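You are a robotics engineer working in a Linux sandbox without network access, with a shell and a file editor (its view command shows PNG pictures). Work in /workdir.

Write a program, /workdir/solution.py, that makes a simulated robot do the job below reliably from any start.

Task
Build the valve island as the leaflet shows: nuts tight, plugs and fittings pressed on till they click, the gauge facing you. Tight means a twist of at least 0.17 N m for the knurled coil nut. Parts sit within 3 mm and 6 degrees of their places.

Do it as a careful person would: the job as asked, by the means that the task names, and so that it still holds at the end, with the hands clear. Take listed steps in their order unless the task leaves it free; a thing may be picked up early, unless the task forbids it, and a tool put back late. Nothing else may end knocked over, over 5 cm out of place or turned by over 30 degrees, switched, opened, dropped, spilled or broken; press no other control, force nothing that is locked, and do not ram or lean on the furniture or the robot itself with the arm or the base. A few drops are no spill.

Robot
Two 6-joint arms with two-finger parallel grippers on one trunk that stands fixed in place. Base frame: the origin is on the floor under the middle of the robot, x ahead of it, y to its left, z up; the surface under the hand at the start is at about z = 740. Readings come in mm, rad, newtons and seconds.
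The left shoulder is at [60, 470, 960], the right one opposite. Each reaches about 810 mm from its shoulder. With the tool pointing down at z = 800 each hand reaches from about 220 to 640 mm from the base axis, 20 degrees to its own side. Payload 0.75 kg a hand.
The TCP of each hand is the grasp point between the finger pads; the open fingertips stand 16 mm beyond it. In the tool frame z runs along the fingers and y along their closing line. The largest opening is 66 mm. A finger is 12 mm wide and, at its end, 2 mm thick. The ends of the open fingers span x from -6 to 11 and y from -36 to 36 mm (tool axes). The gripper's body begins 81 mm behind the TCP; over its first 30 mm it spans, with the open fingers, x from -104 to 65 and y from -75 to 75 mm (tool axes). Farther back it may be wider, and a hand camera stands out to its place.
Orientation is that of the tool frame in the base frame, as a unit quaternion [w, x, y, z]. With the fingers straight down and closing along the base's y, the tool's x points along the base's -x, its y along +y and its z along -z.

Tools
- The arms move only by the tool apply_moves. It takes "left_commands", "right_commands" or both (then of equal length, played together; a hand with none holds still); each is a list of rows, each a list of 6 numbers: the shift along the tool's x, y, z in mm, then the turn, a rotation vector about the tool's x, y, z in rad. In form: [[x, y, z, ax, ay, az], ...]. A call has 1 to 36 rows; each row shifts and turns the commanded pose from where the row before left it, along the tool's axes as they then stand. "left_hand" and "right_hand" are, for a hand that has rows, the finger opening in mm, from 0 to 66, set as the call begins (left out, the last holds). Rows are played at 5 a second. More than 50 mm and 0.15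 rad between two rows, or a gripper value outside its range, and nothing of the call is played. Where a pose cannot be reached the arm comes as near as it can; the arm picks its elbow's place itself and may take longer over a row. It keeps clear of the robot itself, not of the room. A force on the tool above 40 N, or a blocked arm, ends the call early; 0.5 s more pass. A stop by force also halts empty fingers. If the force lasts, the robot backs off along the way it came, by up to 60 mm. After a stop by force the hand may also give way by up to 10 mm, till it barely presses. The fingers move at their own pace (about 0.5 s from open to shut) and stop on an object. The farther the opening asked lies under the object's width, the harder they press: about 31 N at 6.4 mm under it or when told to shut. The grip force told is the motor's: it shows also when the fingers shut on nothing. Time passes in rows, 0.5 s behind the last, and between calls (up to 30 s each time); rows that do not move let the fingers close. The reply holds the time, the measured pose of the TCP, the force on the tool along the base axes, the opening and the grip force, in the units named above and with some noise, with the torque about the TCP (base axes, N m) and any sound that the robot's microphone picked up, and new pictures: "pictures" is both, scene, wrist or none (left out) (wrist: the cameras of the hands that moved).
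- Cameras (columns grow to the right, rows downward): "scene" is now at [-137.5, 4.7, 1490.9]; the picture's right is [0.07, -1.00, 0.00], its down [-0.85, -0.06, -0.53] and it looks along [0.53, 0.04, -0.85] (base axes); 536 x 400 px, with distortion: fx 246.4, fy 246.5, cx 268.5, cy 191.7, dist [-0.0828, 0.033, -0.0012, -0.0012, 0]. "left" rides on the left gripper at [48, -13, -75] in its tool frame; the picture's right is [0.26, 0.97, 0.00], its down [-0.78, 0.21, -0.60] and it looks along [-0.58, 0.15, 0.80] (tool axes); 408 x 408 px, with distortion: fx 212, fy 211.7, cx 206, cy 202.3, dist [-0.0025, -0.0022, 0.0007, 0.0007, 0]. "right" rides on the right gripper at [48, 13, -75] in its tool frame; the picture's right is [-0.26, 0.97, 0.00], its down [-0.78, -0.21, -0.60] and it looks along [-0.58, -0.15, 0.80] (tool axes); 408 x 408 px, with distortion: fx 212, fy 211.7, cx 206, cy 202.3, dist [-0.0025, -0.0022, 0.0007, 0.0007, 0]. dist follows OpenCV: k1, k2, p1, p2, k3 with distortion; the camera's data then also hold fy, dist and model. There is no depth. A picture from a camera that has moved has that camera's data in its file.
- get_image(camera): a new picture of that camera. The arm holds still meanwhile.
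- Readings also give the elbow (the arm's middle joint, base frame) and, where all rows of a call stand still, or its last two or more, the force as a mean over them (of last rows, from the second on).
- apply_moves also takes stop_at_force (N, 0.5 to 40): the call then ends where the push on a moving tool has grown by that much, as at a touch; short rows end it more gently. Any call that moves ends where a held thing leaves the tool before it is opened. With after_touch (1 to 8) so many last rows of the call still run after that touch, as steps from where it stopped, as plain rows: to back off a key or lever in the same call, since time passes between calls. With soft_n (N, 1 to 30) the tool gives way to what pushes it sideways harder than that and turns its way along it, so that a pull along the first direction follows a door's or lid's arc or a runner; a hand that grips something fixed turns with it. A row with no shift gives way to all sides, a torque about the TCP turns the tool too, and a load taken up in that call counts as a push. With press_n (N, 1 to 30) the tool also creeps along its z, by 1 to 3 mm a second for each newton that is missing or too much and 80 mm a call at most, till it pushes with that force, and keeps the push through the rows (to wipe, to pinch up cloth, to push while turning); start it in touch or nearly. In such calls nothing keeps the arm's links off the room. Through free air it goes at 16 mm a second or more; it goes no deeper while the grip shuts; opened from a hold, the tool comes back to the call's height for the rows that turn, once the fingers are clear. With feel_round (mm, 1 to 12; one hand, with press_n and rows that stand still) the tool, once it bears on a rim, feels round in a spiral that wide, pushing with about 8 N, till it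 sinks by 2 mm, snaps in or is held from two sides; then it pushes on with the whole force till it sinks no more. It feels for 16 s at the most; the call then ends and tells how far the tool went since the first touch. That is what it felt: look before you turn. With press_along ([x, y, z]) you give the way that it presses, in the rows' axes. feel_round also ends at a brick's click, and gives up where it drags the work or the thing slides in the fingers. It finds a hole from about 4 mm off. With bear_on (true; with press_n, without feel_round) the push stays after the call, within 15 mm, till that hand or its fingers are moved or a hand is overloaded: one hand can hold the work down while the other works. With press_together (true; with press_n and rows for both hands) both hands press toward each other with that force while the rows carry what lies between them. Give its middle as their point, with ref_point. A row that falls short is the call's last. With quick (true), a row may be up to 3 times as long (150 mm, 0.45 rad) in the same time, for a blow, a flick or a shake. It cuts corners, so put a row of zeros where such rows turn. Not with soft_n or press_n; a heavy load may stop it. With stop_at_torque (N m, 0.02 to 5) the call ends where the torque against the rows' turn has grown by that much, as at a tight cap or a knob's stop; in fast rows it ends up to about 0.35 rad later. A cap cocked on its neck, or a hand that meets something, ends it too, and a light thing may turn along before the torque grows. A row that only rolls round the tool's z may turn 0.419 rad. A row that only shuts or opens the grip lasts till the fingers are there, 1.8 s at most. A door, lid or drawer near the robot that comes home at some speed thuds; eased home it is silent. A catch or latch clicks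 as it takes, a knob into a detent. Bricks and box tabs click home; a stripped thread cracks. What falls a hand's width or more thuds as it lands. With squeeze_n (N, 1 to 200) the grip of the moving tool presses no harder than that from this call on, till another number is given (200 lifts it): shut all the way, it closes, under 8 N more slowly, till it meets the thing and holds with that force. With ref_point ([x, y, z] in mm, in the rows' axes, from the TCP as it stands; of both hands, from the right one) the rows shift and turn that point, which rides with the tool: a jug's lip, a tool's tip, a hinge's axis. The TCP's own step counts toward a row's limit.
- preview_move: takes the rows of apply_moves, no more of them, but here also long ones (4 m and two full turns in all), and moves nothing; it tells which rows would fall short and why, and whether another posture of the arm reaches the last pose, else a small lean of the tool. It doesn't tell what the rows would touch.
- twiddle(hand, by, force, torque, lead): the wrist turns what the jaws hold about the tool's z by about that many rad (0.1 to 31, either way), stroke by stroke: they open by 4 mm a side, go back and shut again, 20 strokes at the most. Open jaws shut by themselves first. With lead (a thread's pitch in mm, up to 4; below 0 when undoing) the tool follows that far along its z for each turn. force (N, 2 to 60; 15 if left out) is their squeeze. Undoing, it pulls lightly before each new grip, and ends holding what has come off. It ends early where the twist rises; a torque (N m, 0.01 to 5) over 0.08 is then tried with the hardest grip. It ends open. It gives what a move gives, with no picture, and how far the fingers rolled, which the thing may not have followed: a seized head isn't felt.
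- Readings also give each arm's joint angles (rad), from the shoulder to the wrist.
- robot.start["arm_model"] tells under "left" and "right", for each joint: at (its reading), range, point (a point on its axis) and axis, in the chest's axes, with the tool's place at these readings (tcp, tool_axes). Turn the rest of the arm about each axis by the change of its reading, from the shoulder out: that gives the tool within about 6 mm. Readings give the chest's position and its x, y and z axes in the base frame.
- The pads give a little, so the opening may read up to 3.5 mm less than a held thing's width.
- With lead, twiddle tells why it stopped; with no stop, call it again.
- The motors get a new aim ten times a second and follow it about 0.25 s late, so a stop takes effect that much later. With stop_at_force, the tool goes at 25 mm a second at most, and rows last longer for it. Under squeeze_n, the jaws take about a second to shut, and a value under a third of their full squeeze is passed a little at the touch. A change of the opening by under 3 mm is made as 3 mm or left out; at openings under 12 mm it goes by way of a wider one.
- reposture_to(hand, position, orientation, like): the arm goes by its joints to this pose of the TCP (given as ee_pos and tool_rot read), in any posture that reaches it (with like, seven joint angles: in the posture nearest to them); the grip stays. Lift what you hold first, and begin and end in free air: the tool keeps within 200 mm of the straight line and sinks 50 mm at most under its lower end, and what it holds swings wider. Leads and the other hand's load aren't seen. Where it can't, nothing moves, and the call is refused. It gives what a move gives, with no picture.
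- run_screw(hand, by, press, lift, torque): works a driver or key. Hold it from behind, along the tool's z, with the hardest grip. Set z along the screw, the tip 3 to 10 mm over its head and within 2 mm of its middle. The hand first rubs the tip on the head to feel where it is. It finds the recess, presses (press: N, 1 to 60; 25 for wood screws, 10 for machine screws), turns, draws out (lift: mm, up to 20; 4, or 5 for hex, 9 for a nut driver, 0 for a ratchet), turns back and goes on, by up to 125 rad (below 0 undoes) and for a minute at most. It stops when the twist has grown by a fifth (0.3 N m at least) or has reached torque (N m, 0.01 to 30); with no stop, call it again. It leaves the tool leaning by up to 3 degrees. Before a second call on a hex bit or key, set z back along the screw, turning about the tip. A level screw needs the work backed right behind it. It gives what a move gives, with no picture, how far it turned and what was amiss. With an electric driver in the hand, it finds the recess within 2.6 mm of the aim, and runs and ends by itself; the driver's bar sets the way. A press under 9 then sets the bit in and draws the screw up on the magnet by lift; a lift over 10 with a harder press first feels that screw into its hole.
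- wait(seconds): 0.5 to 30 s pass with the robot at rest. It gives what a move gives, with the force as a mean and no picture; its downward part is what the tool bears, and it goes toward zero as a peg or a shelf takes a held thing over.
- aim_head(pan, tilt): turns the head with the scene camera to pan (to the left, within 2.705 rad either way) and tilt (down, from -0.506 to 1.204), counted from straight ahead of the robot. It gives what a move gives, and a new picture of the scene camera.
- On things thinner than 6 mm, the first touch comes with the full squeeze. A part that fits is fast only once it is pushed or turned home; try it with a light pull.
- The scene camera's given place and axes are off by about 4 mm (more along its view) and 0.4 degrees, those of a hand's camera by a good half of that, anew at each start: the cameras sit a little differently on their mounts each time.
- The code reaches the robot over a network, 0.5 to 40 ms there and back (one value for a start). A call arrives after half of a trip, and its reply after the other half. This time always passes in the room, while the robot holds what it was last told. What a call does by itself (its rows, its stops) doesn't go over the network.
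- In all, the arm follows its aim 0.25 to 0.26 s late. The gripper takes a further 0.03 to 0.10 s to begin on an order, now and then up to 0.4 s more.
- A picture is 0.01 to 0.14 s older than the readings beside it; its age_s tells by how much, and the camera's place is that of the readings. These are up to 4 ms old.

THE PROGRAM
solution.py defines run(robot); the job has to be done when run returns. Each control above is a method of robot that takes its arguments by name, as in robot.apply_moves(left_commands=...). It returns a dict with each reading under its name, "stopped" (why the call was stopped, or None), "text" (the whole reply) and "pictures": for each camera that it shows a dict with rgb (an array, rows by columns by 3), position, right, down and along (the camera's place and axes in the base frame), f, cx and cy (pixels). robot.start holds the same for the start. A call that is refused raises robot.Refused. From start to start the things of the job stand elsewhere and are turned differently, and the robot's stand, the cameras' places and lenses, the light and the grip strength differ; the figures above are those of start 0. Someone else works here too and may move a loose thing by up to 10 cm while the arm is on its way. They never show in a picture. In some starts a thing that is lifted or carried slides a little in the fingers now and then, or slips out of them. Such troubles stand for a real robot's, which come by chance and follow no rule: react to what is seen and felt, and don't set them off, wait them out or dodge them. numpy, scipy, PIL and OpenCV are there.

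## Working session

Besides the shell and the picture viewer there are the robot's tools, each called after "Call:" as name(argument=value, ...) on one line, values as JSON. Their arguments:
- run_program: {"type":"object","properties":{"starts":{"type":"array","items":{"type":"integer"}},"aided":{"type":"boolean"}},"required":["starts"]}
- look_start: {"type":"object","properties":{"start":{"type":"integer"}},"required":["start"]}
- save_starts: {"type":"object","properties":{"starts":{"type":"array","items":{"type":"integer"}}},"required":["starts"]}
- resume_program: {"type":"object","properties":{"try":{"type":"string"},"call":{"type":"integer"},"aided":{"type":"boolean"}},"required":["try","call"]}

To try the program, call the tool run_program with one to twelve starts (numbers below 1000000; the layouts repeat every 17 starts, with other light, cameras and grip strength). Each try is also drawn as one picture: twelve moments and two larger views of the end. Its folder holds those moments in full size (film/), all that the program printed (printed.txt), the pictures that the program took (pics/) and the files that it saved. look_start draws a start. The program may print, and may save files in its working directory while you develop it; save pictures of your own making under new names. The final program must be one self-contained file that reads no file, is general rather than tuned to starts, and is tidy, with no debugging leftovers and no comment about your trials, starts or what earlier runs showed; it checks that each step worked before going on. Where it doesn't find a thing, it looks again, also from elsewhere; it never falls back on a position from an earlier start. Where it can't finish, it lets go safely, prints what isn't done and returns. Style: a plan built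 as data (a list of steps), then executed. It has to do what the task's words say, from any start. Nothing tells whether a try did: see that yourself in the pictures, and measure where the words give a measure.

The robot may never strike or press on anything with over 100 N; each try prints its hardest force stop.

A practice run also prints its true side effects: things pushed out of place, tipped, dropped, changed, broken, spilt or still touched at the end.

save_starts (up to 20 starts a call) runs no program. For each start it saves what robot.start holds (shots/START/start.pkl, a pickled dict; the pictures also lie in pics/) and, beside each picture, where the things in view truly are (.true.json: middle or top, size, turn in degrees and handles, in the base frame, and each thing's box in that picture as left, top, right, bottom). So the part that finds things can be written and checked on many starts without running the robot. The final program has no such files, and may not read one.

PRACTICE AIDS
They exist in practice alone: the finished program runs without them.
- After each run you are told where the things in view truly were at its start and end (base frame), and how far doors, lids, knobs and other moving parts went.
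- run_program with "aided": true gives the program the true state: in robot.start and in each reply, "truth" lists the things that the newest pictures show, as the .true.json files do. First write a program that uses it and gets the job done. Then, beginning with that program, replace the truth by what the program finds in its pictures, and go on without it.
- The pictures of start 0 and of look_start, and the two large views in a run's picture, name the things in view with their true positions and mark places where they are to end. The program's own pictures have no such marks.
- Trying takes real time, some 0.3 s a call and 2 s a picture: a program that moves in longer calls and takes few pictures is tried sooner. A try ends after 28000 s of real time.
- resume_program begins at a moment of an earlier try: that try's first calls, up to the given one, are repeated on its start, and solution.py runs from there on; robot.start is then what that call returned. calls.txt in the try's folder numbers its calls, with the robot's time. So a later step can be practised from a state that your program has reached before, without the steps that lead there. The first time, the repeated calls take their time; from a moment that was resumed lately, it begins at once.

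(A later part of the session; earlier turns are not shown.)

Call:
run_program(starts=[43,44,45,46,47,48,49,50,51,52,53,54])

```text
start 43: the program ran to its end; ended at 1896 s after 1052 calls; force stops 0; side effects: none; picture: runs/039_start43/film.png
truly, at the start (base frame, mm): blue valve middle [503.0, 101.0, 753.0], turned -129.0 degrees; solenoid coil middle [578.0, 281.0, 755.0], turned -88.0 degrees; green valve middle [449.0, 271.0, 753.0], turned -99.0 degrees; solenoid coil middle [595.0, 210.0, 755.0], turned -98.0 degrees; red valve middle [398.0, 83.0, 753.0], turned -100.0 degrees; solenoid coil middle [596.0, 143.0, 755.0], turned -87.0 degrees; knurled coil nut middle [369.0, -194.0, 748.0], turned 90.0 degrees; coil plug middle [426.0, -195.0, 754.0], turned -111.0 degrees; knurled coil nut middle [425.0, -276.0, 748.0], turned 99.0 degrees; coil plug middle [502.0, -287.0, 754.0], turned -98.0 degrees; knurled coil nut middle [415.0, -334.0, 748.0], turned 92.0 degrees; coil plug middle [549.0, -338.0, 754.0], turned -78.0 degrees; bronze silencer middle [626.0, -264.0, 770.0], turned -99.0 degrees; bronze silencer middle [615.0, -333.0, 770.0], turned -99.0 degrees; stem elbow middle [680.0, -280.0, 765.0], turned -99.0 degrees; pressure gauge middle [670.0, -342.0, 778.0], turned -99.0 degrees
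truly, at the end (base frame, mm): blue valve middle [577.0, 3.0, 781.0], turned -90.0 degrees; solenoid coil middle [576.0, -52.0, 809.0], turned -89.0 degrees; green valve middle [577.0, -52.0, 781.0], turned -90.0 degrees; solenoid coil middle [576.0, -107.0, 809.0], turned -90.0 degrees; red valve middle [577.0, -107.0, 781.0], turned -90.0 degrees; solenoid coil middle [576.0, 3.0, 809.0], turned -88.0 degrees; knurled coil nut middle [591.0, -52.0, 832.0], turned -22.0 degrees; coil plug middle [553.0, 2.0, 819.0], turned -89.0 degrees; knurled coil nut middle [591.0, 3.0, 832.0], turned 19.0 degrees; coil plug middle [553.0, -52.0, 819.0], turned -90.0 degrees; knurled coil nut middle [591.0, -107.0, 832.0], turned 8.0 degrees; coil plug middle [553.0, -107.0, 819.0], turned -91.0 degrees; bronze silencer middle [555.0, 53.0, 791.0], turned -28.0 degrees; bronze silencer middle [599.0, 53.0, 791.0], turned -109.0 degrees; stem elbow middle [551.0, -164.0, 786.0], turned -90.0 degrees; pressure gauge middle [603.0, -157.0, 800.0], turned -90.0 degrees
The valve island is built.

start 44: the program ran to its end; ended at 2119 s after 1149 calls; force stops 0; side effects: none; picture: runs/039_start44/film.png
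truly, at the start (base frame, mm): blue valve middle [480.0, 66.0, 753.0], turned -90.0 degrees; solenoid coil middle [647.0, 250.0, 755.0], turned -115.0 degrees; green valve middle [443.0, 274.0, 753.0], turned -81.0 degrees; solenoid coil middle [636.0, 185.0, 755.0], turned -73.0 degrees; red valve middle [382.0, 144.0, 753.0], turned -73.0 degrees; solenoid coil middle [533.0, 135.0, 755.0], turned -111.0 degrees; knurled coil nut middle [457.0, -147.0, 748.0], turned 101.0 degrees; coil plug middle [517.0, -222.0, 754.0], turned -60.0 degrees; knurled coil nut middle [375.0, -177.0, 748.0], turned 85.0 degrees; coil plug middle [437.0, -264.0, 754.0], turned -68.0 degrees; knurled coil nut middle [385.0, -301.0, 748.0], turned 106.0 degrees; coil plug middle [461.0, -321.0, 754.0], turned -95.0 degrees; bronze silencer middle [606.0, -263.0, 770.0], turned -60.0 degrees; bronze silencer middle [640.0, -324.0, 770.0], turned -60.0 degrees; stem elbow middle [658.0, -242.0, 765.0], turned -60.0 degrees; pressure gauge middle [689.0, -296.0, 778.0], turned -60.0 degrees
truly, at the end (base frame, mm): blue valve middle [577.0, 2.0, 781.0], turned -89.0 degrees; solenoid coil middle [575.0, -108.0, 809.0], turned -90.0 degrees; green valve middle [577.0, -53.0, 781.0], turned -90.0 degrees; solenoid coil middle [576.0, -52.0, 809.0], turned -90.0 degrees; red valve middle [577.0, -108.0, 781.0], turned -89.0 degrees; solenoid coil middle [576.0, 3.0, 809.0], turned -90.0 degrees; knurled coil nut middle [591.0, 2.0, 832.0], turned -179.0 degrees; coil plug middle [553.0, -108.0, 819.0], turned -91.0 degrees; knurled coil nut middle [591.0, -53.0, 832.0], turned -3.0 degrees; coil plug middle [554.0, 2.0, 819.0], turned -89.0 degrees; knurled coil nut middle [591.0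, -107.0, 832.0], turned 15.0 degrees; coil plug middle [553.0, -52.0, 819.0], turned -90.0 degrees; bronze silencer middle [599.0, 52.0, 791.0], turned 142.0 degrees; bronze silencer middle [555.0, 53.0, 791.0], turned 11.0 degrees; stem elbow middle [551.0, -164.0, 786.0], turned -91.0 degrees; pressure gauge middle [603.0, -157.0, 800.0], turned -90.0 degrees
The valve island is built.

start 45: the program ran to its end; ended at 2167 s after 1163 calls; force stops 0; side effects: none; picture: runs/039_start45/film.png
truly, at the start (base frame, mm): blue valve middle [377.0, 0.0, 753.0], turned -126.0 degrees; solenoid coil middle [626.0, 259.0, 755.0], turned -74.0 degrees; green valve middle [388.0, 159.0, 753.0], turned -90.0 degrees; solenoid coil middle [675.0, 186.0, 755.0], turned -82.0 degrees; red valve middle [508.0, 243.0, 753.0], turned -78.0 degrees; solenoid coil middle [536.0, 123.0, 755.0], turned -64.0 degrees; knurled coil nut middle [368.0, -164.0, 748.0], turned 51.0 degrees; coil plug middle [468.0, -203.0, 754.0], turned -73.0 degrees; knurled coil nut middle [385.0, -288.0, 748.0], turned 60.0 degrees; coil plug middle [516.0, -300.0, 754.0], turned -116.0 degrees; knurled coil nut middle [446.0, -373.0, 748.0], turned 94.0 degrees; coil plug middle [489.0, -246.0, 754.0], turned -88.0 degrees; bronze silencer middle [592.0, -262.0, 770.0], turned -70.0 degrees; bronze silencer middle [617.0, -328.0, 770.0], turned -70.0 degrees; stem elbow middle [647.0, -249.0, 765.0], turned -70.0 degrees; pressure gauge middle [669.0, -308.0, 778.0], turned -70.0 degrees
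truly, at the end (base frame, mm): blue valve middle [577.0, 3.0, 781.0], turned -88.0 degrees; solenoid coil middle [576.0, 3.0, 809.0], turned -90.0 degrees; green valve middle [577.0, -52.0, 781.0], turned -90.0 degrees; solenoid coil middle [576.0, -107.0, 809.0], turned -90.0 degrees; red valve middle [577.0, -108.0, 781.0], turned -90.0 degrees; solenoid coil middle [576.0, -52.0, 809.0], turned -89.0 degrees; knurled coil nut middle [591.0, 2.0, 832.0], turned -35.0 degrees; coil plug middle [553.0, -53.0, 819.0], turned -90.0 degrees; knurled coil nut middle [591.0, -108.0, 832.0], turned -31.0 degrees; coil plug middle [554.0, 3.0, 819.0], turned -90.0 degrees; knurled coil nut middle [591.0, -53.0, 832.0], turned -146.0 degrees; coil plug middle [553.0, -107.0, 819.0], turned -90.0 degrees; bronze silencer middle [599.0, 53.0, 791.0], turned 133.0 degrees; bronze silencer middle [555.0, 52.0, 791.0], turned -1.0 degrees; stem elbow middle [551.0, -164.0, 786.0], turned -90.0 degrees; pressure gauge middle [603.0, -157.0, 800.0], turned -90.0 degrees
The valve island is built.

start 46: the program ran to its end; ended at 2106 s after 1138 calls; force stops 0; side effects: none; picture: runs/039_start46/film.png
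truly, at the start (base frame, mm): blue valve middle [427.0, 125.0, 753.0], turned -123.0 degrees; solenoid coil middle [588.0, 290.0, 755.0], turned -103.0 degrees; green valve middle [408.0, 252.0, 753.0], turned -122.0 degrees; solenoid coil middle [516.0, 142.0, 755.0], turned -97.0 degrees; red valve middle [503.0, 202.0, 753.0], turned -116.0 degrees; solenoid coil middle [596.0, 132.0, 755.0], turned -90.0 degrees; knurled coil nut middle [443.0, -189.0, 748.0], turned 67.0 degrees; coil plug middle [431.0, -108.0, 754.0], turned -82.0 degrees; knurled coil nut middle [385.0, -254.0, 748.0], turned 102.0 degrees; coil plug middle [517.0, -275.0, 754.0], turned -116.0 degrees; knurled coil nut middle [445.0, -281.0, 748.0], turned 88.0 degrees; coil plug middle [482.0, -355.0, 754.0], turned -89.0 degrees; bronze silencer middle [629.0, -264.0, 770.0], turned -99.0 degrees; bronze silencer middle [618.0, -333.0, 770.0], turned -99.0 degrees; stem elbow middle [683.0, -279.0, 765.0], turned -99.0 degrees; pressure gauge middle [674.0, -342.0, 778.0], turned -99.0 degrees
truly, at the end (base frame, mm): blue valve middle [577.0, 3.0, 781.0], turned -89.0 degrees; solenoid coil middle [575.0, -52.0, 809.0], turned -90.0 degrees; green valve middle [577.0, -52.0, 781.0], turned -90.0 degrees; solenoid coil middle [576.0, 3.0, 809.0], turned -89.0 degrees; red valve middle [577.0, -108.0, 781.0], turned -90.0 degrees; solenoid coil middle [575.0, -107.0, 809.0], turned -91.0 degrees; knurled coil nut middle [591.0, 2.0, 832.0], turned 150.0 degrees; coil plug middle [553.0, -52.0, 819.0], turned -91.0 degrees; knurled coil nut middle [591.0, -107.0, 832.0], turned -161.0 degrees; coil plug middle [554.0, 2.0, 819.0], turned -90.0 degrees; knurled coil nut middle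 [591.0, -53.0, 832.0], turned -172.0 degrees; coil plug middle [553.0, -107.0, 819.0], turned -91.0 degrees; bronze silencer middle [555.0, 52.0, 791.0], turned -50.0 degrees; bronze silencer middle [599.0, 52.0, 791.0], turned -113.0 degrees; stem elbow middle [551.0, -164.0, 786.0], turned -91.0 degrees; pressure gauge middle [603.0, -158.0, 800.0], turned -90.0 degrees
The valve island is built.

start 47: the program ran to its end; ended at 1921 s after 1013 calls; force stops 0; side effects: none; picture: runs/039_start47/film.png
truly, at the start (base frame, mm): blue valve middle [410.0, 76.0, 753.0], turned -89.0 degrees; solenoid coil middle [669.0, 291.0, 755.0], turned -95.0 degrees; green valve middle [460.0, 136.0, 753.0], turned -96.0 degrees; solenoid coil middle [587.0, 206.0, 755.0], turned -94.0 degrees; red valve middle [496.0, 228.0, 753.0], turned -120.0 degrees; solenoid coil middle [586.0, 149.0, 755.0], turned -113.0 degrees; knurled coil nut middle [364.0, -157.0, 748.0], turned 99.0 degrees; coil plug middle [467.0, -198.0, 754.0], turned -72.0 degrees; knurled coil nut middle [436.0, -256.0, 748.0], turned 68.0 degrees; coil plug middle [460.0, -322.0, 754.0], turned -52.0 degrees; knurled coil nut middle [404.0, -369.0, 748.0], turned 92.0 degrees; coil plug middle [527.0, -266.0, 754.0], turned -112.0 degrees; bronze silencer middle [618.0, -276.0, 770.0], turned -80.0 degrees; bronze silencer middle [631.0, -344.0, 770.0], turned -80.0 degrees; stem elbow middle [675.0, -272.0, 765.0], turned -80.0 degrees; pressure gauge middle [686.0, -335.0, 778.0], turned -80.0 degrees
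truly, at the end (base frame, mm): blue valve middle [577.0, 3.0, 781.0], turned -90.0 degrees; solenoid coil middle [575.0, -107.0, 809.0], turned -91.0 degrees; green valve middle [577.0, -53.0, 781.0], turned -90.0 degrees; solenoid coil middle [576.0, 2.0, 809.0], turned -90.0 degrees; red valve middle [577.0, -108.0, 781.0], turned -90.0 degrees; solenoid coil middle [576.0, -52.0, 809.0], turned -90.0 degrees; knurled coil nut middle [591.0, 3.0, 832.0], turned 8.0 degrees; coil plug middle [554.0, -52.0, 819.0], turned -90.0 degrees; knurled coil nut middle [591.0, -53.0, 832.0], turned -8.0 degrees; coil plug middle [553.0, -107.0, 819.0], turned -92.0 degrees; knurled coil nut middle [591.0, -108.0, 832.0], turned -169.0 degrees; coil plug middle [554.0, 2.0, 819.0], turned -90.0 degrees; bronze silencer middle [599.0, 52.0, 791.0], turned -120.0 degrees; bronze silencer middle [555.0, 52.0, 791.0], turned -9.0 degrees; stem elbow middle [551.0, -164.0, 786.0], turned -90.0 degrees; pressure gauge middle [603.0, -157.0, 800.0], turned -90.0 degrees
The valve island is built.

start 48: the program ran to its end; ended at 2019 s after 1107 calls; force stops 0; side effects: none; picture: runs/039_start48/film.png
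truly, at the start (base frame, mm): blue valve middle [418.0, 67.0, 753.0], turned -52.0 degrees; solenoid coil middle [587.0, 266.0, 755.0], turned -87.0 degrees; green valve middle [367.0, 199.0, 753.0], turned -87.0 degrees; solenoid coil middle [628.0, 196.0, 755.0], turned -103.0 degrees; red valve middle [486.0, 139.0, 753.0], turned -99.0 degrees; solenoid coil middle [626.0, 115.0, 755.0], turned -111.0 degrees; knurled coil nut middle [356.0, -133.0, 748.0], turned 94.0 degrees; coil plug middle [492.0, -216.0, 754.0], turned -95.0 degrees; knurled coil nut middle [475.0, -261.0, 748.0], turned 93.0 degrees; coil plug middle [465.0, -319.0, 754.0], turned -90.0 degrees; knurled coil nut middle [398.0, -270.0, 748.0], turned 108.0 degrees; coil plug middle [524.0, -298.0, 754.0], turned -74.0 degrees; bronze silencer middle [604.0, -240.0, 770.0], turned -82.0 degrees; bronze silencer middle [614.0, -309.0, 770.0], turned -82.0 degrees; stem elbow middle [660.0, -239.0, 765.0], turned -82.0 degrees; pressure gauge middle [669.0, -302.0, 778.0], turned -82.0 degrees
truly, at the end (base frame, mm): blue valve middle [577.0, 2.0, 781.0], turned -90.0 degrees; solenoid coil middle [576.0, 2.0, 809.0], turned -89.0 degrees; green valve middle [577.0, -52.0, 781.0], turned -90.0 degrees; solenoid coil middle [576.0, -107.0, 809.0], turned -90.0 degrees; red valve middle [577.0, -107.0, 781.0], turned -90.0 degrees; solenoid coil middle [576.0, -52.0, 809.0], turned -90.0 degrees; knurled coil nut middle [591.0, 3.0, 832.0], turned -7.0 degrees; coil plug middle [553.0, 2.0, 819.0], turned -89.0 degrees; knurled coil nut middle [591.0, -52.0, 832.0], turned 10.0 degrees; coil plug middle [553.0, -52.0, 819.0], turned -90.0 degrees; knurled coil nut middle [591.0,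 -108.0, 832.0], turned 7.0 degrees; coil plug middle [553.0, -107.0, 819.0], turned -91.0 degrees; bronze silencer middle [599.0, 52.0, 791.0], turned 124.0 degrees; bronze silencer middle [555.0, 52.0, 791.0], turned -12.0 degrees; stem elbow middle [551.0, -164.0, 786.0], turned -90.0 degrees; pressure gauge middle [603.0, -157.0, 800.0], turned -90.0 degrees
The valve island is built.

start 49: the program ran to its end; ended at 1967 s after 1060 calls; force stops 0; side effects: none; picture: runs/039_start49/film.png
truly, at the start (base frame, mm): blue valve middle [408.0, 20.0, 753.0], turned -76.0 degrees; solenoid coil middle [614.0, 264.0, 755.0], turned -120.0 degrees; green valve middle [486.0, 283.0, 753.0], turned -108.0 degrees; solenoid coil middle [495.0, 91.0, 755.0], turned -116.0 degrees; red valve middle [456.0, 166.0, 753.0], turned -104.0 degrees; solenoid coil middle [580.0, 123.0, 755.0], turned -113.0 degrees; knurled coil nut middle [447.0, -230.0, 748.0], turned 79.0 degrees; coil plug middle [489.0, -140.0, 754.0], turned -83.0 degrees; knurled coil nut middle [367.0, -200.0, 748.0], turned 119.0 degrees; coil plug middle [479.0, -285.0, 754.0], turned -123.0 degrees; knurled coil nut middle [346.0, -276.0, 748.0], turned 92.0 degrees; coil plug middle [496.0, -340.0, 754.0], turned -121.0 degrees; bronze silencer middle [600.0, -278.0, 770.0], turned -93.0 degrees; bronze silencer middle [596.0, -348.0, 770.0], turned -93.0 degrees; stem elbow middle [655.0, -287.0, 765.0], turned -93.0 degrees; pressure gauge middle [652.0, -351.0, 778.0], turned -93.0 degrees
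truly, at the end (base frame, mm): blue valve middle [577.0, 3.0, 781.0], turned -90.0 degrees; solenoid coil middle [576.0, -107.0, 809.0], turned -90.0 degrees; green valve middle [577.0, -53.0, 781.0], turned -90.0 degrees; solenoid coil middle [576.0, 3.0, 809.0], turned -90.0 degrees; red valve middle [577.0, -107.0, 781.0], turned -90.0 degrees; solenoid coil middle [576.0, -52.0, 809.0], turned -90.0 degrees; knurled coil nut middle [591.0, 3.0, 832.0], turned 178.0 degrees; coil plug middle [553.0, -107.0, 819.0], turned -91.0 degrees; knurled coil nut middle [591.0, -52.0, 832.0], turned 28.0 degrees; coil plug middle [553.0, 3.0, 819.0], turned -90.0 degrees; knurled coil nut middle [591.0, -108.0, 832.0], turned -170.0 degrees; coil plug middle [553.0, -52.0, 819.0], turned -91.0 degrees; bronze silencer middle [555.0, 53.0, 791.0], turned -20.0 degrees; bronze silencer middle [599.0, 52.0, 791.0], turned -109.0 degrees; stem elbow middle [551.0, -164.0, 786.0], turned -91.0 degrees; pressure gauge middle [603.0, -157.0, 800.0], turned -90.0 degrees
The valve island is built.

start 50: the program ran to its end; ended at 2029 s after 1092 calls; force stops 1, the hardest at 40 N; side effects: none; picture: runs/039_start50/film.png
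truly, at the start (base frame, mm): blue valve middle [418.0, 32.0, 753.0], turned -106.0 degrees; solenoid coil middle [572.0, 284.0, 755.0], turned -88.0 degrees; green valve middle [358.0, 162.0, 753.0], turned -107.0 degrees; solenoid coil middle [617.0, 208.0, 755.0], turned -107.0 degrees; red valve middle [499.0, 144.0, 753.0], turned -98.0 degrees; solenoid coil middle [592.0, 113.0, 755.0], turned -96.0 degrees; knurled coil nut middle [405.0, -194.0, 748.0], turned 72.0 degrees; coil plug middle [498.0, -260.0, 754.0], turned -90.0 degrees; knurled coil nut middle [408.0, -246.0, 748.0], turned 123.0 degrees; coil plug middle [525.0, -315.0, 754.0], turned -112.0 degrees; knurled coil nut middle [382.0, -330.0, 748.0], turned 98.0 degrees; coil plug middle [521.0, -373.0, 754.0], turned -78.0 degrees; bronze silencer middle [592.0, -264.0, 770.0], turned -66.0 degrees; bronze silencer middle [621.0, -328.0, 770.0], turned -66.0 degrees; stem elbow middle [646.0, -248.0, 765.0], turned -66.0 degrees; pressure gauge middle [672.0, -306.0, 778.0], turned -66.0 degrees
truly, at the end (base frame, mm): blue valve middle [577.0, 3.0, 781.0], turned -89.0 degrees; solenoid coil middle [576.0, -52.0, 809.0], turned -89.0 degrees; green valve middle [578.0, -52.0, 781.0], turned -90.0 degrees; solenoid coil middle [575.0, -107.0, 809.0], turned -90.0 degrees; red valve middle [577.0, -108.0, 781.0], turned -91.0 degrees; solenoid coil middle [576.0, 3.0, 809.0], turned -91.0 degrees; knurled coil nut middle [591.0, -52.0, 832.0], turned -7.0 degrees; coil plug middle [554.0, 3.0, 819.0], turned -90.0 degrees; knurled coil nut middle [591.0, 3.0, 832.0], turned 42.0 degrees; coil plug middle [553.0, -52.0, 819.0], turned -91.0 degrees; knurled coil nut middle [591.0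, -107.0, 832.0], turned -150.0 degrees; coil plug middle [553.0, -107.0, 819.0], turned -91.0 degrees; bronze silencer middle [599.0, 53.0, 791.0], turned 136.0 degrees; bronze silencer middle [555.0, 53.0, 791.0], turned 2.0 degrees; stem elbow middle [551.0, -164.0, 786.0], turned -90.0 degrees; pressure gauge middle [603.0, -157.0, 800.0], turned -90.0 degrees
The valve island is built.

start 51: the program ran to its end; ended at 2009 s after 1110 calls; force stops 1, the hardest at 40 N; side effects: none; picture: runs/039_start51/film.png
truly, at the start (base frame, mm): blue valve middle [379.0, 102.0, 753.0], turned -88.0 degrees; solenoid coil middle [624.0, 258.0, 755.0], turned -58.0 degrees; green valve middle [394.0, 237.0, 753.0], turned -106.0 degrees; solenoid coil middle [471.0, 71.0, 755.0], turned -78.0 degrees; red valve middle [377.0, 147.0, 753.0], turned -90.0 degrees; solenoid coil middle [585.0, 139.0, 755.0], turned -113.0 degrees; knurled coil nut middle [397.0, -220.0, 748.0], turned 121.0 degrees; coil plug middle [464.0, -199.0, 754.0], turned -125.0 degrees; knurled coil nut middle [477.0, -314.0, 748.0], turned 72.0 degrees; coil plug middle [527.0, -311.0, 754.0], turned -113.0 degrees; knurled coil nut middle [445.0, -249.0, 748.0], turned 88.0 degrees; coil plug middle [499.0, -247.0, 754.0], turned -75.0 degrees; bronze silencer middle [605.0, -250.0, 770.0], turned -68.0 degrees; bronze silencer middle [631.0, -315.0, 770.0], turned -68.0 degrees; stem elbow middle [660.0, -235.0, 765.0], turned -68.0 degrees; pressure gauge middle [683.0, -294.0, 778.0], turned -68.0 degrees
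truly, at the end (base frame, mm): blue valve middle [577.0, 3.0, 781.0], turned -89.0 degrees; solenoid coil middle [576.0, 3.0, 809.0], turned -89.0 degrees; green valve middle [577.0, -53.0, 781.0], turned -90.0 degrees; solenoid coil middle [576.0, -52.0, 809.0], turned -90.0 degrees; red valve middle [577.0, -108.0, 781.0], turned -90.0 degrees; solenoid coil middle [575.0, -108.0, 809.0], turned -91.0 degrees; knurled coil nut middle [591.0, -107.0, 832.0], turned 17.0 degrees; coil plug middle [553.0, 2.0, 819.0], turned -90.0 degrees; knurled coil nut middle [591.0, -53.0, 832.0], turned -178.0 degrees; coil plug middle [553.0, -52.0, 819.0], turned -91.0 degrees; knurled coil nut middle [591.0, 3.0, 832.0], turned 17.0 degrees; coil plug middle [553.0, -107.0, 819.0], turned -91.0 degrees; bronze silencer middle [599.0, 52.0, 791.0], turned 131.0 degrees; bronze silencer middle [555.0, 52.0, 791.0], turned 1.0 degrees; stem elbow middle [551.0, -164.0, 786.0], turned -90.0 degrees; pressure gauge middle [603.0, -158.0, 800.0], turned -90.0 degrees
The valve island is built.

start 52: the program ran to its end; ended at 1982 s after 1051 calls; force stops 0; side effects: none; picture: runs/039_start52/film.png
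truly, at the start (base frame, mm): blue valve middle [479.0, 92.0, 753.0], turned -80.0 degrees; solenoid coil middle [474.0, 220.0, 755.0], turned -80.0 degrees; green valve middle [445.0, 284.0, 753.0], turned -108.0 degrees; solenoid coil middle [658.0, 199.0, 755.0], turned -123.0 degrees; red valve middle [363.0, 74.0, 753.0], turned -112.0 degrees; solenoid coil middle [565.0, 182.0, 755.0], turned -72.0 degrees; knurled coil nut middle [472.0, -158.0, 748.0], turned 124.0 degrees; coil plug middle [407.0, -117.0, 754.0], turned -52.0 degrees; knurled coil nut middle [432.0, -252.0, 748.0], turned 54.0 degrees; coil plug middle [483.0, -305.0, 754.0], turned -85.0 degrees; knurled coil nut middle [407.0, -354.0, 748.0], turned 116.0 degrees; coil plug middle [517.0, -249.0, 754.0], turned -80.0 degrees; bronze silencer middle [599.0, -267.0, 770.0], turned -69.0 degrees; bronze silencer middle [624.0, -332.0, 770.0], turned -69.0 degrees; stem elbow middle [654.0, -253.0, 765.0], turned -69.0 degrees; pressure gauge middle [676.0, -313.0, 778.0], turned -69.0 degrees
truly, at the end (base frame, mm): blue valve middle [577.0, 2.0, 781.0], turned -90.0 degrees; solenoid coil middle [576.0, -52.0, 809.0], turned -90.0 degrees; green valve middle [577.0, -52.0, 781.0], turned -90.0 degrees; solenoid coil middle [575.0, -108.0, 809.0], turned -90.0 degrees; red valve middle [577.0, -108.0, 781.0], turned -90.0 degrees; solenoid coil middle [576.0, 2.0, 809.0], turned -89.0 degrees; knurled coil nut middle [591.0, 2.0, 832.0], turned -155.0 degrees; coil plug middle [553.0, -108.0, 819.0], turned -90.0 degrees; knurled coil nut middle [591.0, -53.0, 832.0], turned -28.0 degrees; coil plug middle [553.0, -52.0, 819.0], turned -90.0 degrees; knurled coil nut middle [591.0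, -107.0, 832.0], turned 29.0 degrees; coil plug middle [553.0, 2.0, 819.0], turned -91.0 degrees; bronze silencer middle [599.0, 52.0, 791.0], turned -98.0 degrees; bronze silencer middle [555.0, 52.0, 791.0], turned 1.0 degrees; stem elbow middle [551.0, -164.0, 786.0], turned -90.0 degrees; pressure gauge middle [603.0, -158.0, 800.0], turned -90.0 degrees
The valve island is built.

start 53: the program ran to its end; ended at 1973 s after 1083 calls; force stops 0; side effects: none; picture: runs/039_start53/film.png
truly, at the start (base frame, mm): blue valve middle [419.0, 15.0, 753.0], turned -58.0 degrees; solenoid coil middle [527.0, 276.0, 755.0], turned -90.0 degrees; green valve middle [389.0, 201.0, 753.0], turned -118.0 degrees; solenoid coil middle [605.0, 221.0, 755.0], turned -75.0 degrees; red valve middle [516.0, 142.0, 753.0], turned -86.0 degrees; solenoid coil middle [632.0, 133.0, 755.0], turned -102.0 degrees; knurled coil nut middle [394.0, -216.0, 748.0], turned 88.0 degrees; coil plug middle [486.0, -152.0, 754.0], turned -125.0 degrees; knurled coil nut middle [403.0, -320.0, 748.0], turned 118.0 degrees; coil plug middle [555.0, -302.0, 754.0], turned -80.0 degrees; knurled coil nut middle [475.0, -272.0, 748.0], turned 98.0 degrees; coil plug middle [468.0, -365.0, 754.0], turned -104.0 degrees; bronze silencer middle [612.0, -246.0, 770.0], turned -89.0 degrees; bronze silencer middle [613.0, -316.0, 770.0], turned -89.0 degrees; stem elbow middle [668.0, -252.0, 765.0], turned -89.0 degrees; pressure gauge middle [669.0, -315.0, 778.0], turned -89.0 degrees
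truly, at the end (base frame, mm): blue valve middle [577.0, 3.0, 781.0], turned -89.0 degrees; solenoid coil middle [576.0, -52.0, 809.0], turned -90.0 degrees; green valve middle [577.0, -53.0, 781.0], turned -90.0 degrees; solenoid coil middle [575.0, 2.0, 809.0], turned -91.0 degrees; red valve middle [577.0, -107.0, 781.0], turned -90.0 degrees; solenoid coil middle [576.0, -107.0, 809.0], turned -90.0 degrees; knurled coil nut middle [591.0, -53.0, 832.0], turned -147.0 degrees; coil plug middle [553.0, 3.0, 819.0], turned -91.0 degrees; knurled coil nut middle [591.0, -108.0, 832.0], turned 37.0 degrees; coil plug middle [553.0, -107.0, 819.0], turned -91.0 degrees; knurled coil nut middle [591.0, 2.0, 832.0], turned -165.0 degrees; coil plug middle [553.0, -52.0, 819.0], turned -90.0 degrees; bronze silencer middle [599.0, 53.0, 791.0], turned 124.0 degrees; bronze silencer middle [555.0, 53.0, 791.0], turned -20.0 degrees; stem elbow middle [551.0, -164.0, 786.0], turned -90.0 degrees; pressure gauge middle [603.0, -158.0, 800.0], turned -90.0 degrees
The valve island is built.

start 54: the program ran to its end; ended at 1921 s after 1049 calls; force stops 0; side effects: none; picture: runs/039_start54/film.png
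truly, at the start (base frame, mm): blue valve middle [383.0, 26.0, 753.0], turned -115.0 degrees; solenoid coil middle [689.0, 267.0, 755.0], turned -82.0 degrees; green valve middle [468.0, 277.0, 753.0], turned -51.0 degrees; solenoid coil middle [456.0, 115.0, 755.0], turned -74.0 degrees; red valve middle [406.0, 195.0, 753.0], turned -94.0 degrees; solenoid coil middle [547.0, 165.0, 755.0], turned -100.0 degrees; knurled coil nut middle [484.0, -156.0, 748.0], turned 126.0 degrees; coil plug middle [503.0, -238.0, 754.0], turned -84.0 degrees; knurled coil nut middle [404.0, -191.0, 748.0], turned 69.0 degrees; coil plug middle [568.0, -267.0, 754.0], turned -103.0 degrees; knurled coil nut middle [470.0, -318.0, 748.0], turned 117.0 degrees; coil plug middle [563.0, -358.0, 754.0], turned -55.0 degrees; bronze silencer middle [650.0, -256.0, 770.0], turned -102.0 degrees; bronze silencer middle [636.0, -324.0, 770.0], turned -102.0 degrees; stem elbow middle [704.0, -274.0, 765.0], turned -102.0 degrees; pressure gauge middle [690.0, -336.0, 778.0], turned -102.0 degrees
truly, at the end (base frame, mm): blue valve middle [577.0, 3.0, 781.0], turned -89.0 degrees; solenoid coil middle [576.0, -107.0, 809.0], turned -90.0 degrees; green valve middle [577.0, -52.0, 781.0], turned -90.0 degrees; solenoid coil middle [575.0, 3.0, 809.0], turned -89.0 degrees; red valve middle [577.0, -107.0, 781.0], turned -90.0 degrees; solenoid coil middle [576.0, -52.0, 809.0], turned -90.0 degrees; knurled coil nut middle [591.0, 3.0, 832.0], turned -168.0 degrees; coil plug middle [553.0, -52.0, 819.0], turned -91.0 degrees; knurled coil nut middle [591.0, -52.0, 832.0], turned -23.0 degrees; coil plug middle [553.0, 2.0, 819.0], turned -90.0 degrees; knurled coil nut middle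 [591.0, -107.0, 832.0], turned 36.0 degrees; coil plug middle [553.0, -107.0, 819.0], turned -91.0 degrees; bronze silencer middle [555.0, 53.0, 791.0], turned -150.0 degrees; bronze silencer middle [599.0, 53.0, 791.0], turned -127.0 degrees; stem elbow middle [551.0, -164.0, 786.0], turned -90.0 degrees; pressure gauge middle [603.0, -157.0, 800.0], turned -90.0 degrees
The valve island is built.
```

```bash
cd /workdir && ls runs/039_start50 && head -c 1500 runs/039_start50/calls.txt && echo && for s in 43 44 45 46 47 48 49 50 51 52 53 54; do echo "== $s: $(ls runs/039_start$s/pics | grep -c png) pics"; grep -n -i "stop\(ped\)\?\b\|thud\|left the\|force" runs/039_start$s/calls.txt | grep -v stop_at_torque | cut -c1-220 | head -8; done
```

```text
calls.txt
film
film.png
pics
printed.txt
solution.py
1 1.0 s reposture_to
2 4.5 s apply_moves
3 5.2 s reposture_to
4 6.8 s apply_moves
5 7.5 s reposture_to
6 10.4 s apply_moves
7 11.5 s aim_head
8 14.7 s reposture_to
9 18.3 s apply_moves
10 19.3 s wait
11 19.3 s get_image
12 20.7 s reposture_to
13 22.7 s apply_moves
14 23.8 s wait
15 23.8 s get_image
16 24.9 s reposture_to
17 32.7 s apply_moves
18 33.8 s wait
19 33.8 s get_image
20 34.9 s reposture_to
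21 37.6 s apply_moves
22 38.6 s wait
23 38.6 s get_image
24 39.6 s reposture_to
25 41.8 s apply_moves
26 42.8 s wait
27 42.9 s get_image
28 44.0 s reposture_to
29 47.8 s apply_moves
30 48.5 s reposture_to
31 51.3 s apply_moves
32 52.4 s wait
33 52.4 s get_image
34 54.2 s reposture_to
35 56.5 s apply_moves
36 57.5 s wait
37 57.5 s get_image
38 58.7 s reposture_to
39 66.3 s apply_moves
40 67.3 s wait
41 67.3 s get_image
42 68.4 s reposture_to
43 70.6 s apply_moves
44 71.6 s wait
45 71.6 s get_image
46 72.6 s reposture_to
47 75.0 s apply_moves
48 76.0 s wait
49 76.0 s get_image
50 89.7 s reposture_to
51 93.3 s apply_moves
52 94.1 s reposture_to
53 101.9 s apply_moves
54 103.0 s apply_moves
55 104.1 s wait
56 104.1 s get_image
57 105.4 s wait
58 105.4 s get_image
59 107.1 s apply_moves
60 108.6 s apply_moves
61 109.8 s apply_moves
62 110.9 s apply_moves
63 111.7 s reposture_to
64 115.5 s apply_moves
65 116.5 s wait
66 116.5 s get_image
67 118.0 s apply_moves
68 119.0 s wait
69 119.0 s get_image
70 121.8 s apply_moves
71 124.3 s apply_moves
72 126.9 s apply_moves
73 129.4 s apply_moves
== 43: 140 pics
== 44: 156 pics
== 45: 161 pics
== 46: 152 pics
== 47: 141 pics
== 48: 144 pics
== 49: 143 pics
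== 50: 145 pics
== 51: 143 pics
== 52: 144 pics
== 53: 148 pics
== 54: 142 pics
```

View /workdir/runs/039_start50/film.png

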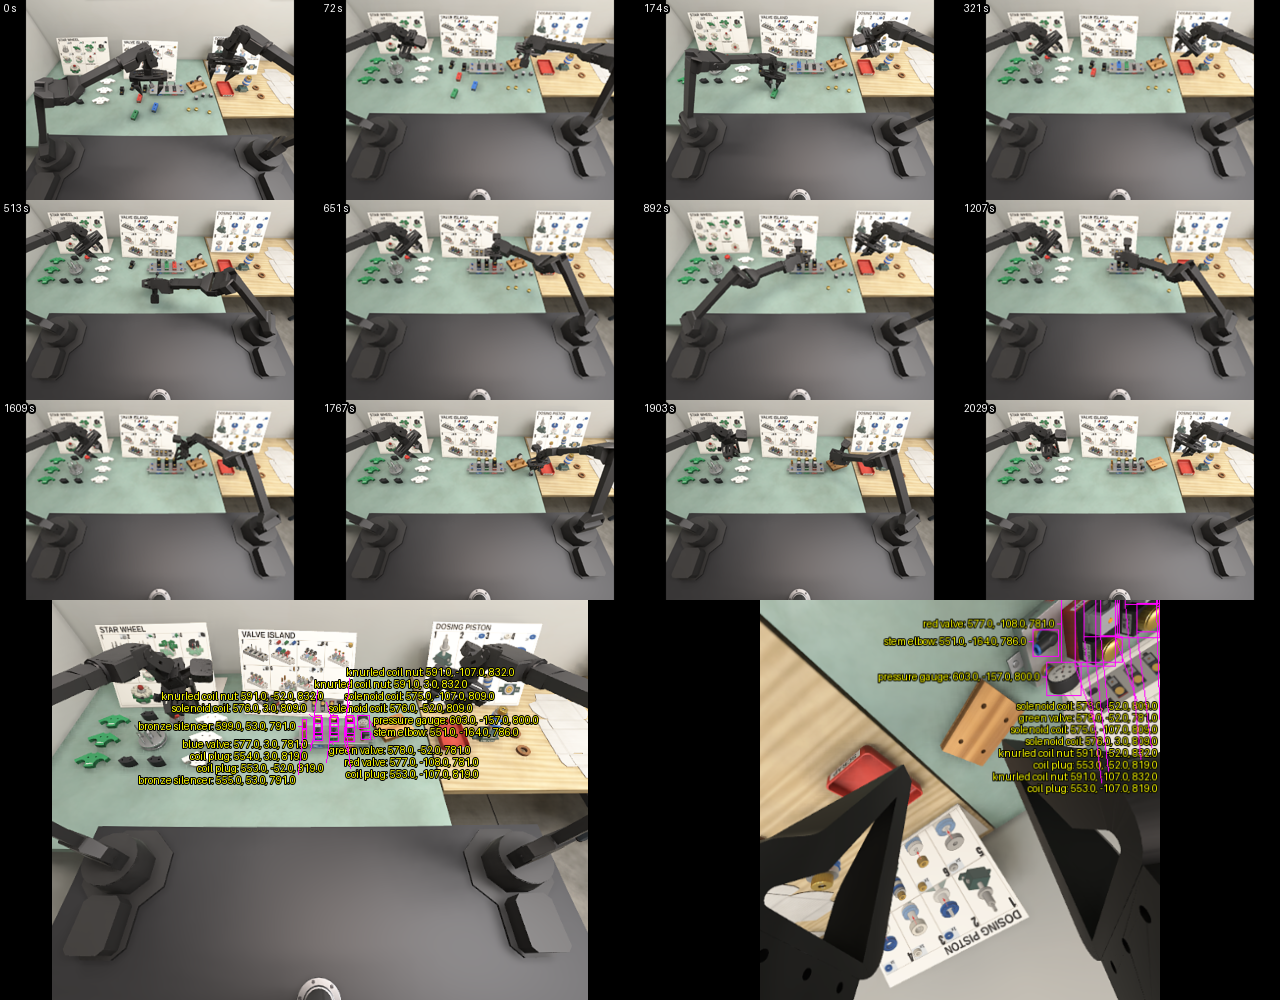

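```bash
cd /workdir && ls runs/039_start50/pics | head -12; ls runs/039_start50/film; cat runs/039_start50/pics/$(ls runs/039_start50/pics | grep json | sed -n 20p) | head -c 900; echo; cat dev/dbg.py; cat dev/sum.sh; cut -d' ' -f4- runs/039_start50/calls.txt | sort | uniq -c
```

```text
000_left.json
000_left.png
000_right.json
000_right.png
000_scene.json
000_scene.png
009_scene.json
009_scene.png
014_left.json
014_left.png
019_left.json
019_left.png
00_0s.png
01_72s.png
02_174s.png
03_321s.png
04_513s.png
05_651s.png
06_892s.png
07_1207s.png
08_1609s.png
09_1767s.png
10_1903s.png
11_2029s.png
{"position": [568.3, -349.8, 837.1], "right": [-0.9718, 0.1819, 0.1497], "down": [0.1737, 0.1235, 0.977], "along": [0.1593, 0.9755, -0.1517], "f": 212.0, "cx": 206.0, "cy": 202.3, "fy": 211.7, "dist": [-0.0025, -0.0022, 0.0007, 0.0007, 0], "model": "radial", "age_s": 0.018}
# ---- development harness
import pickle,time,os,traceback
np.set_printoptions(precision=2,suppress=True,linewidth=220)
DEG=np.array([1,1,1,57.3,57.3,57.3])
OUT=open('out.txt','w');CALLS=[0,0,0.0];VIEWS=[];LOG=[]
def note(*a):
    if isinstance(a[-1],Exception) and not isinstance(a[-1],Trouble): a=a+(''.join(traceback.format_exception(a[-1])),)
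    print(f'[{CALLS[0]} p{CALLS[1]} t{CALLS[2]:.0f} c{time.process_time():.0f}]',*[float(x) if isinstance(x,np.floating) else x for x in a],file=OUT,flush=True)
_call=Link.call
def _logged(self,tool,**k):
    before=self.reading;r=_call(self,tool,**k);CALLS[0]+=1;CALLS[2]=r.get('t',CALLS[2])
    if r.get('pictures'): CALLS[1]+=1
    if tool=='wait':
        mv=[np.array(r[a+'_ee_pos'])-before[a+'_ee_pos'] for a in ('left','right')];mv=max(mv,key=norm)
        if norm(mv)>0.5: note('  settle',mv)
    extra=[l for l in r.get('text','').splitlines() if not l.startswith(('left','right','chest','head','t:','stops so','picture'))]
    if (extra and tool=='apply_moves') or r.get('stopped'): note('  >>',tool,r.get('stopped'),extra)
    LOG.append((tool,k,{a:b for a,b in r.items() if a!='pictures'}));return r
Link.call=_logged
_view=Arm.view
def _viewed(self,picture=None):
    v=_view(self,picture)
    w=WORKER[0]
    if picture is None and w.bench:
        VIEWS.append(dict(n=CALLS[1],call=CALLS[0],arm=self.name,pic={k:x for k,x in dict(rgb=v.rgb.astype('u1'),f=v.focal[0],fy=v.focal[1],cx=v.centre[0],cy=v.centre[1],dist=v.dist).items()},
            pose=v.pose,tool=self.pose,opening=self.opening,M=w.bench.pose,things=[(t.kind,t.pose) for t in w.bench.things if t is not w.load],
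            fitted={k:p for k,(p,_) in w.bench.fitted.items()},load=w.load and (w.load.kind,w.held)))
    return v
Arm.view=_viewed
WORKER=[None]
_init=Worker.__init__
def _made(self,robot): WORKER[0]=self;_init(self,robot)
Worker.__init__=_made
def _state(w):
    b=w.bench
    return dict(calls=list(CALLS),arms=[{k:v for k,v in a.__dict__.items() if k!='link'} for a in w.arms],arm=w.arm and w.arm.name,M=b.pose,bare=np.packbits(b.bare>0),
        things=[(t.kind,t.pose) for t in b.things],missing=list(b.missing),fitted={k:p for k,(p,_) in b.fitted.items()})
_carry=Worker.carry_out
def _carried(self,step):
    pickle.dump(_state(self),open(f'state_{step.action}_{step.name.replace(" ","_")}.pkl','wb'));note('=====',step.action,step.name)
    if STOP_AT and step.name==STOP_AT: raise Trouble('dev stop')
    return _carry(self,step)
Worker.carry_out=_carried
_tinit=Trouble.__init__
def _troubled(self,*a): _tinit(self,*a);note('  trouble raised:',str(a[0])[:150])
Trouble.__init__=_troubled
_take_in=Bench.take_in
def _taken(self,v):
    if not v.hiding:
        VIEWS.append(dict(n=CALLS[1],call=CALLS[0],arm='scene',pic=dict(rgb=v.rgb.astype('u1'),f=v.focal[0],fy=v.focal[1],cx=v.centre[0],cy=v.centre[1],dist=v.dist),pose=v.pose,M=self.pose,
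            things=[(t.kind,t.pose) for t in self.things],fitted={k:p for k,(p,_) in self.fitted.items()},load=None))
    else: VIEWS[-1].update(pose=v.pose,tool=v.hiding[0][1])
    return _take_in(self,v)
Bench.take_in=_taken
RESUME,STOP_AT=None,None
_run=run
def _resumed(robot):
    st=pickle.load(open(RESUME,'rb'));CALLS[:]=st['calls']
    w=Worker.__new__(Worker);WORKER[0]=w;w.link=Link(robot);w.arms=[]
    for d in st['arms']:
        a=Arm.__new__(Arm);a.__dict__.update(d);a.link=w.link;w.arms.append(a)
    w.arm=next((a for a in w.arms if a.name==st['arm']),None);w.load=w.held=w.width=w.route=None;w.viewpoints=itertools.cycle(VIEWPOINTS)
    b=w.bench=Bench(st['M'],st['missing']);b.bare=np.unpackbits(st['bare']).reshape(b.bare.shape).copy();b.things=[Thing(*t) for t in st['things']]
    plan=leaflet();kinds={s.name:s.kind for s in plan}
    for k,p in st['fitted'].items(): b.build_in(k,kinds[k],p)
    first=[f'state_{s.action}_{s.name.replace(" ","_")}.pkl' for s in plan].index(os.path.basename(RESUME))
    try:
        for s in plan[first:]: w.carry_out(s)
    except Trouble as e: print('Stopped',e)
    w.retire()
def run(robot):
    try: (_resumed if RESUME else _run)(robot)
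    except Exception: note(traceback.format_exc());print('CRASH')
    finally:
        note('END');pickle.dump(VIEWS,open('views.pkl','wb'));pickle.dump(LOG,open('log.pkl','wb'))
#!/bin/bash
# sum.sh NNN : troubles in each run
for d in /workdir/runs/$1_start*; do echo "## $(basename $d): $(tail -1 $d/out.txt)"; grep -E "trouble raised|Traceback|Error|fell|thud|pop|crack|stopped" $d/out.txt | grep -v "   low" | grep -v "torque grew" | grep -v "raised: the .* arm was stopp" | cut -c1-150 | head -${2:-25}; done
      1 aim_head
    724 apply_moves
    141 get_image
     85 reposture_to
    141 wait
```

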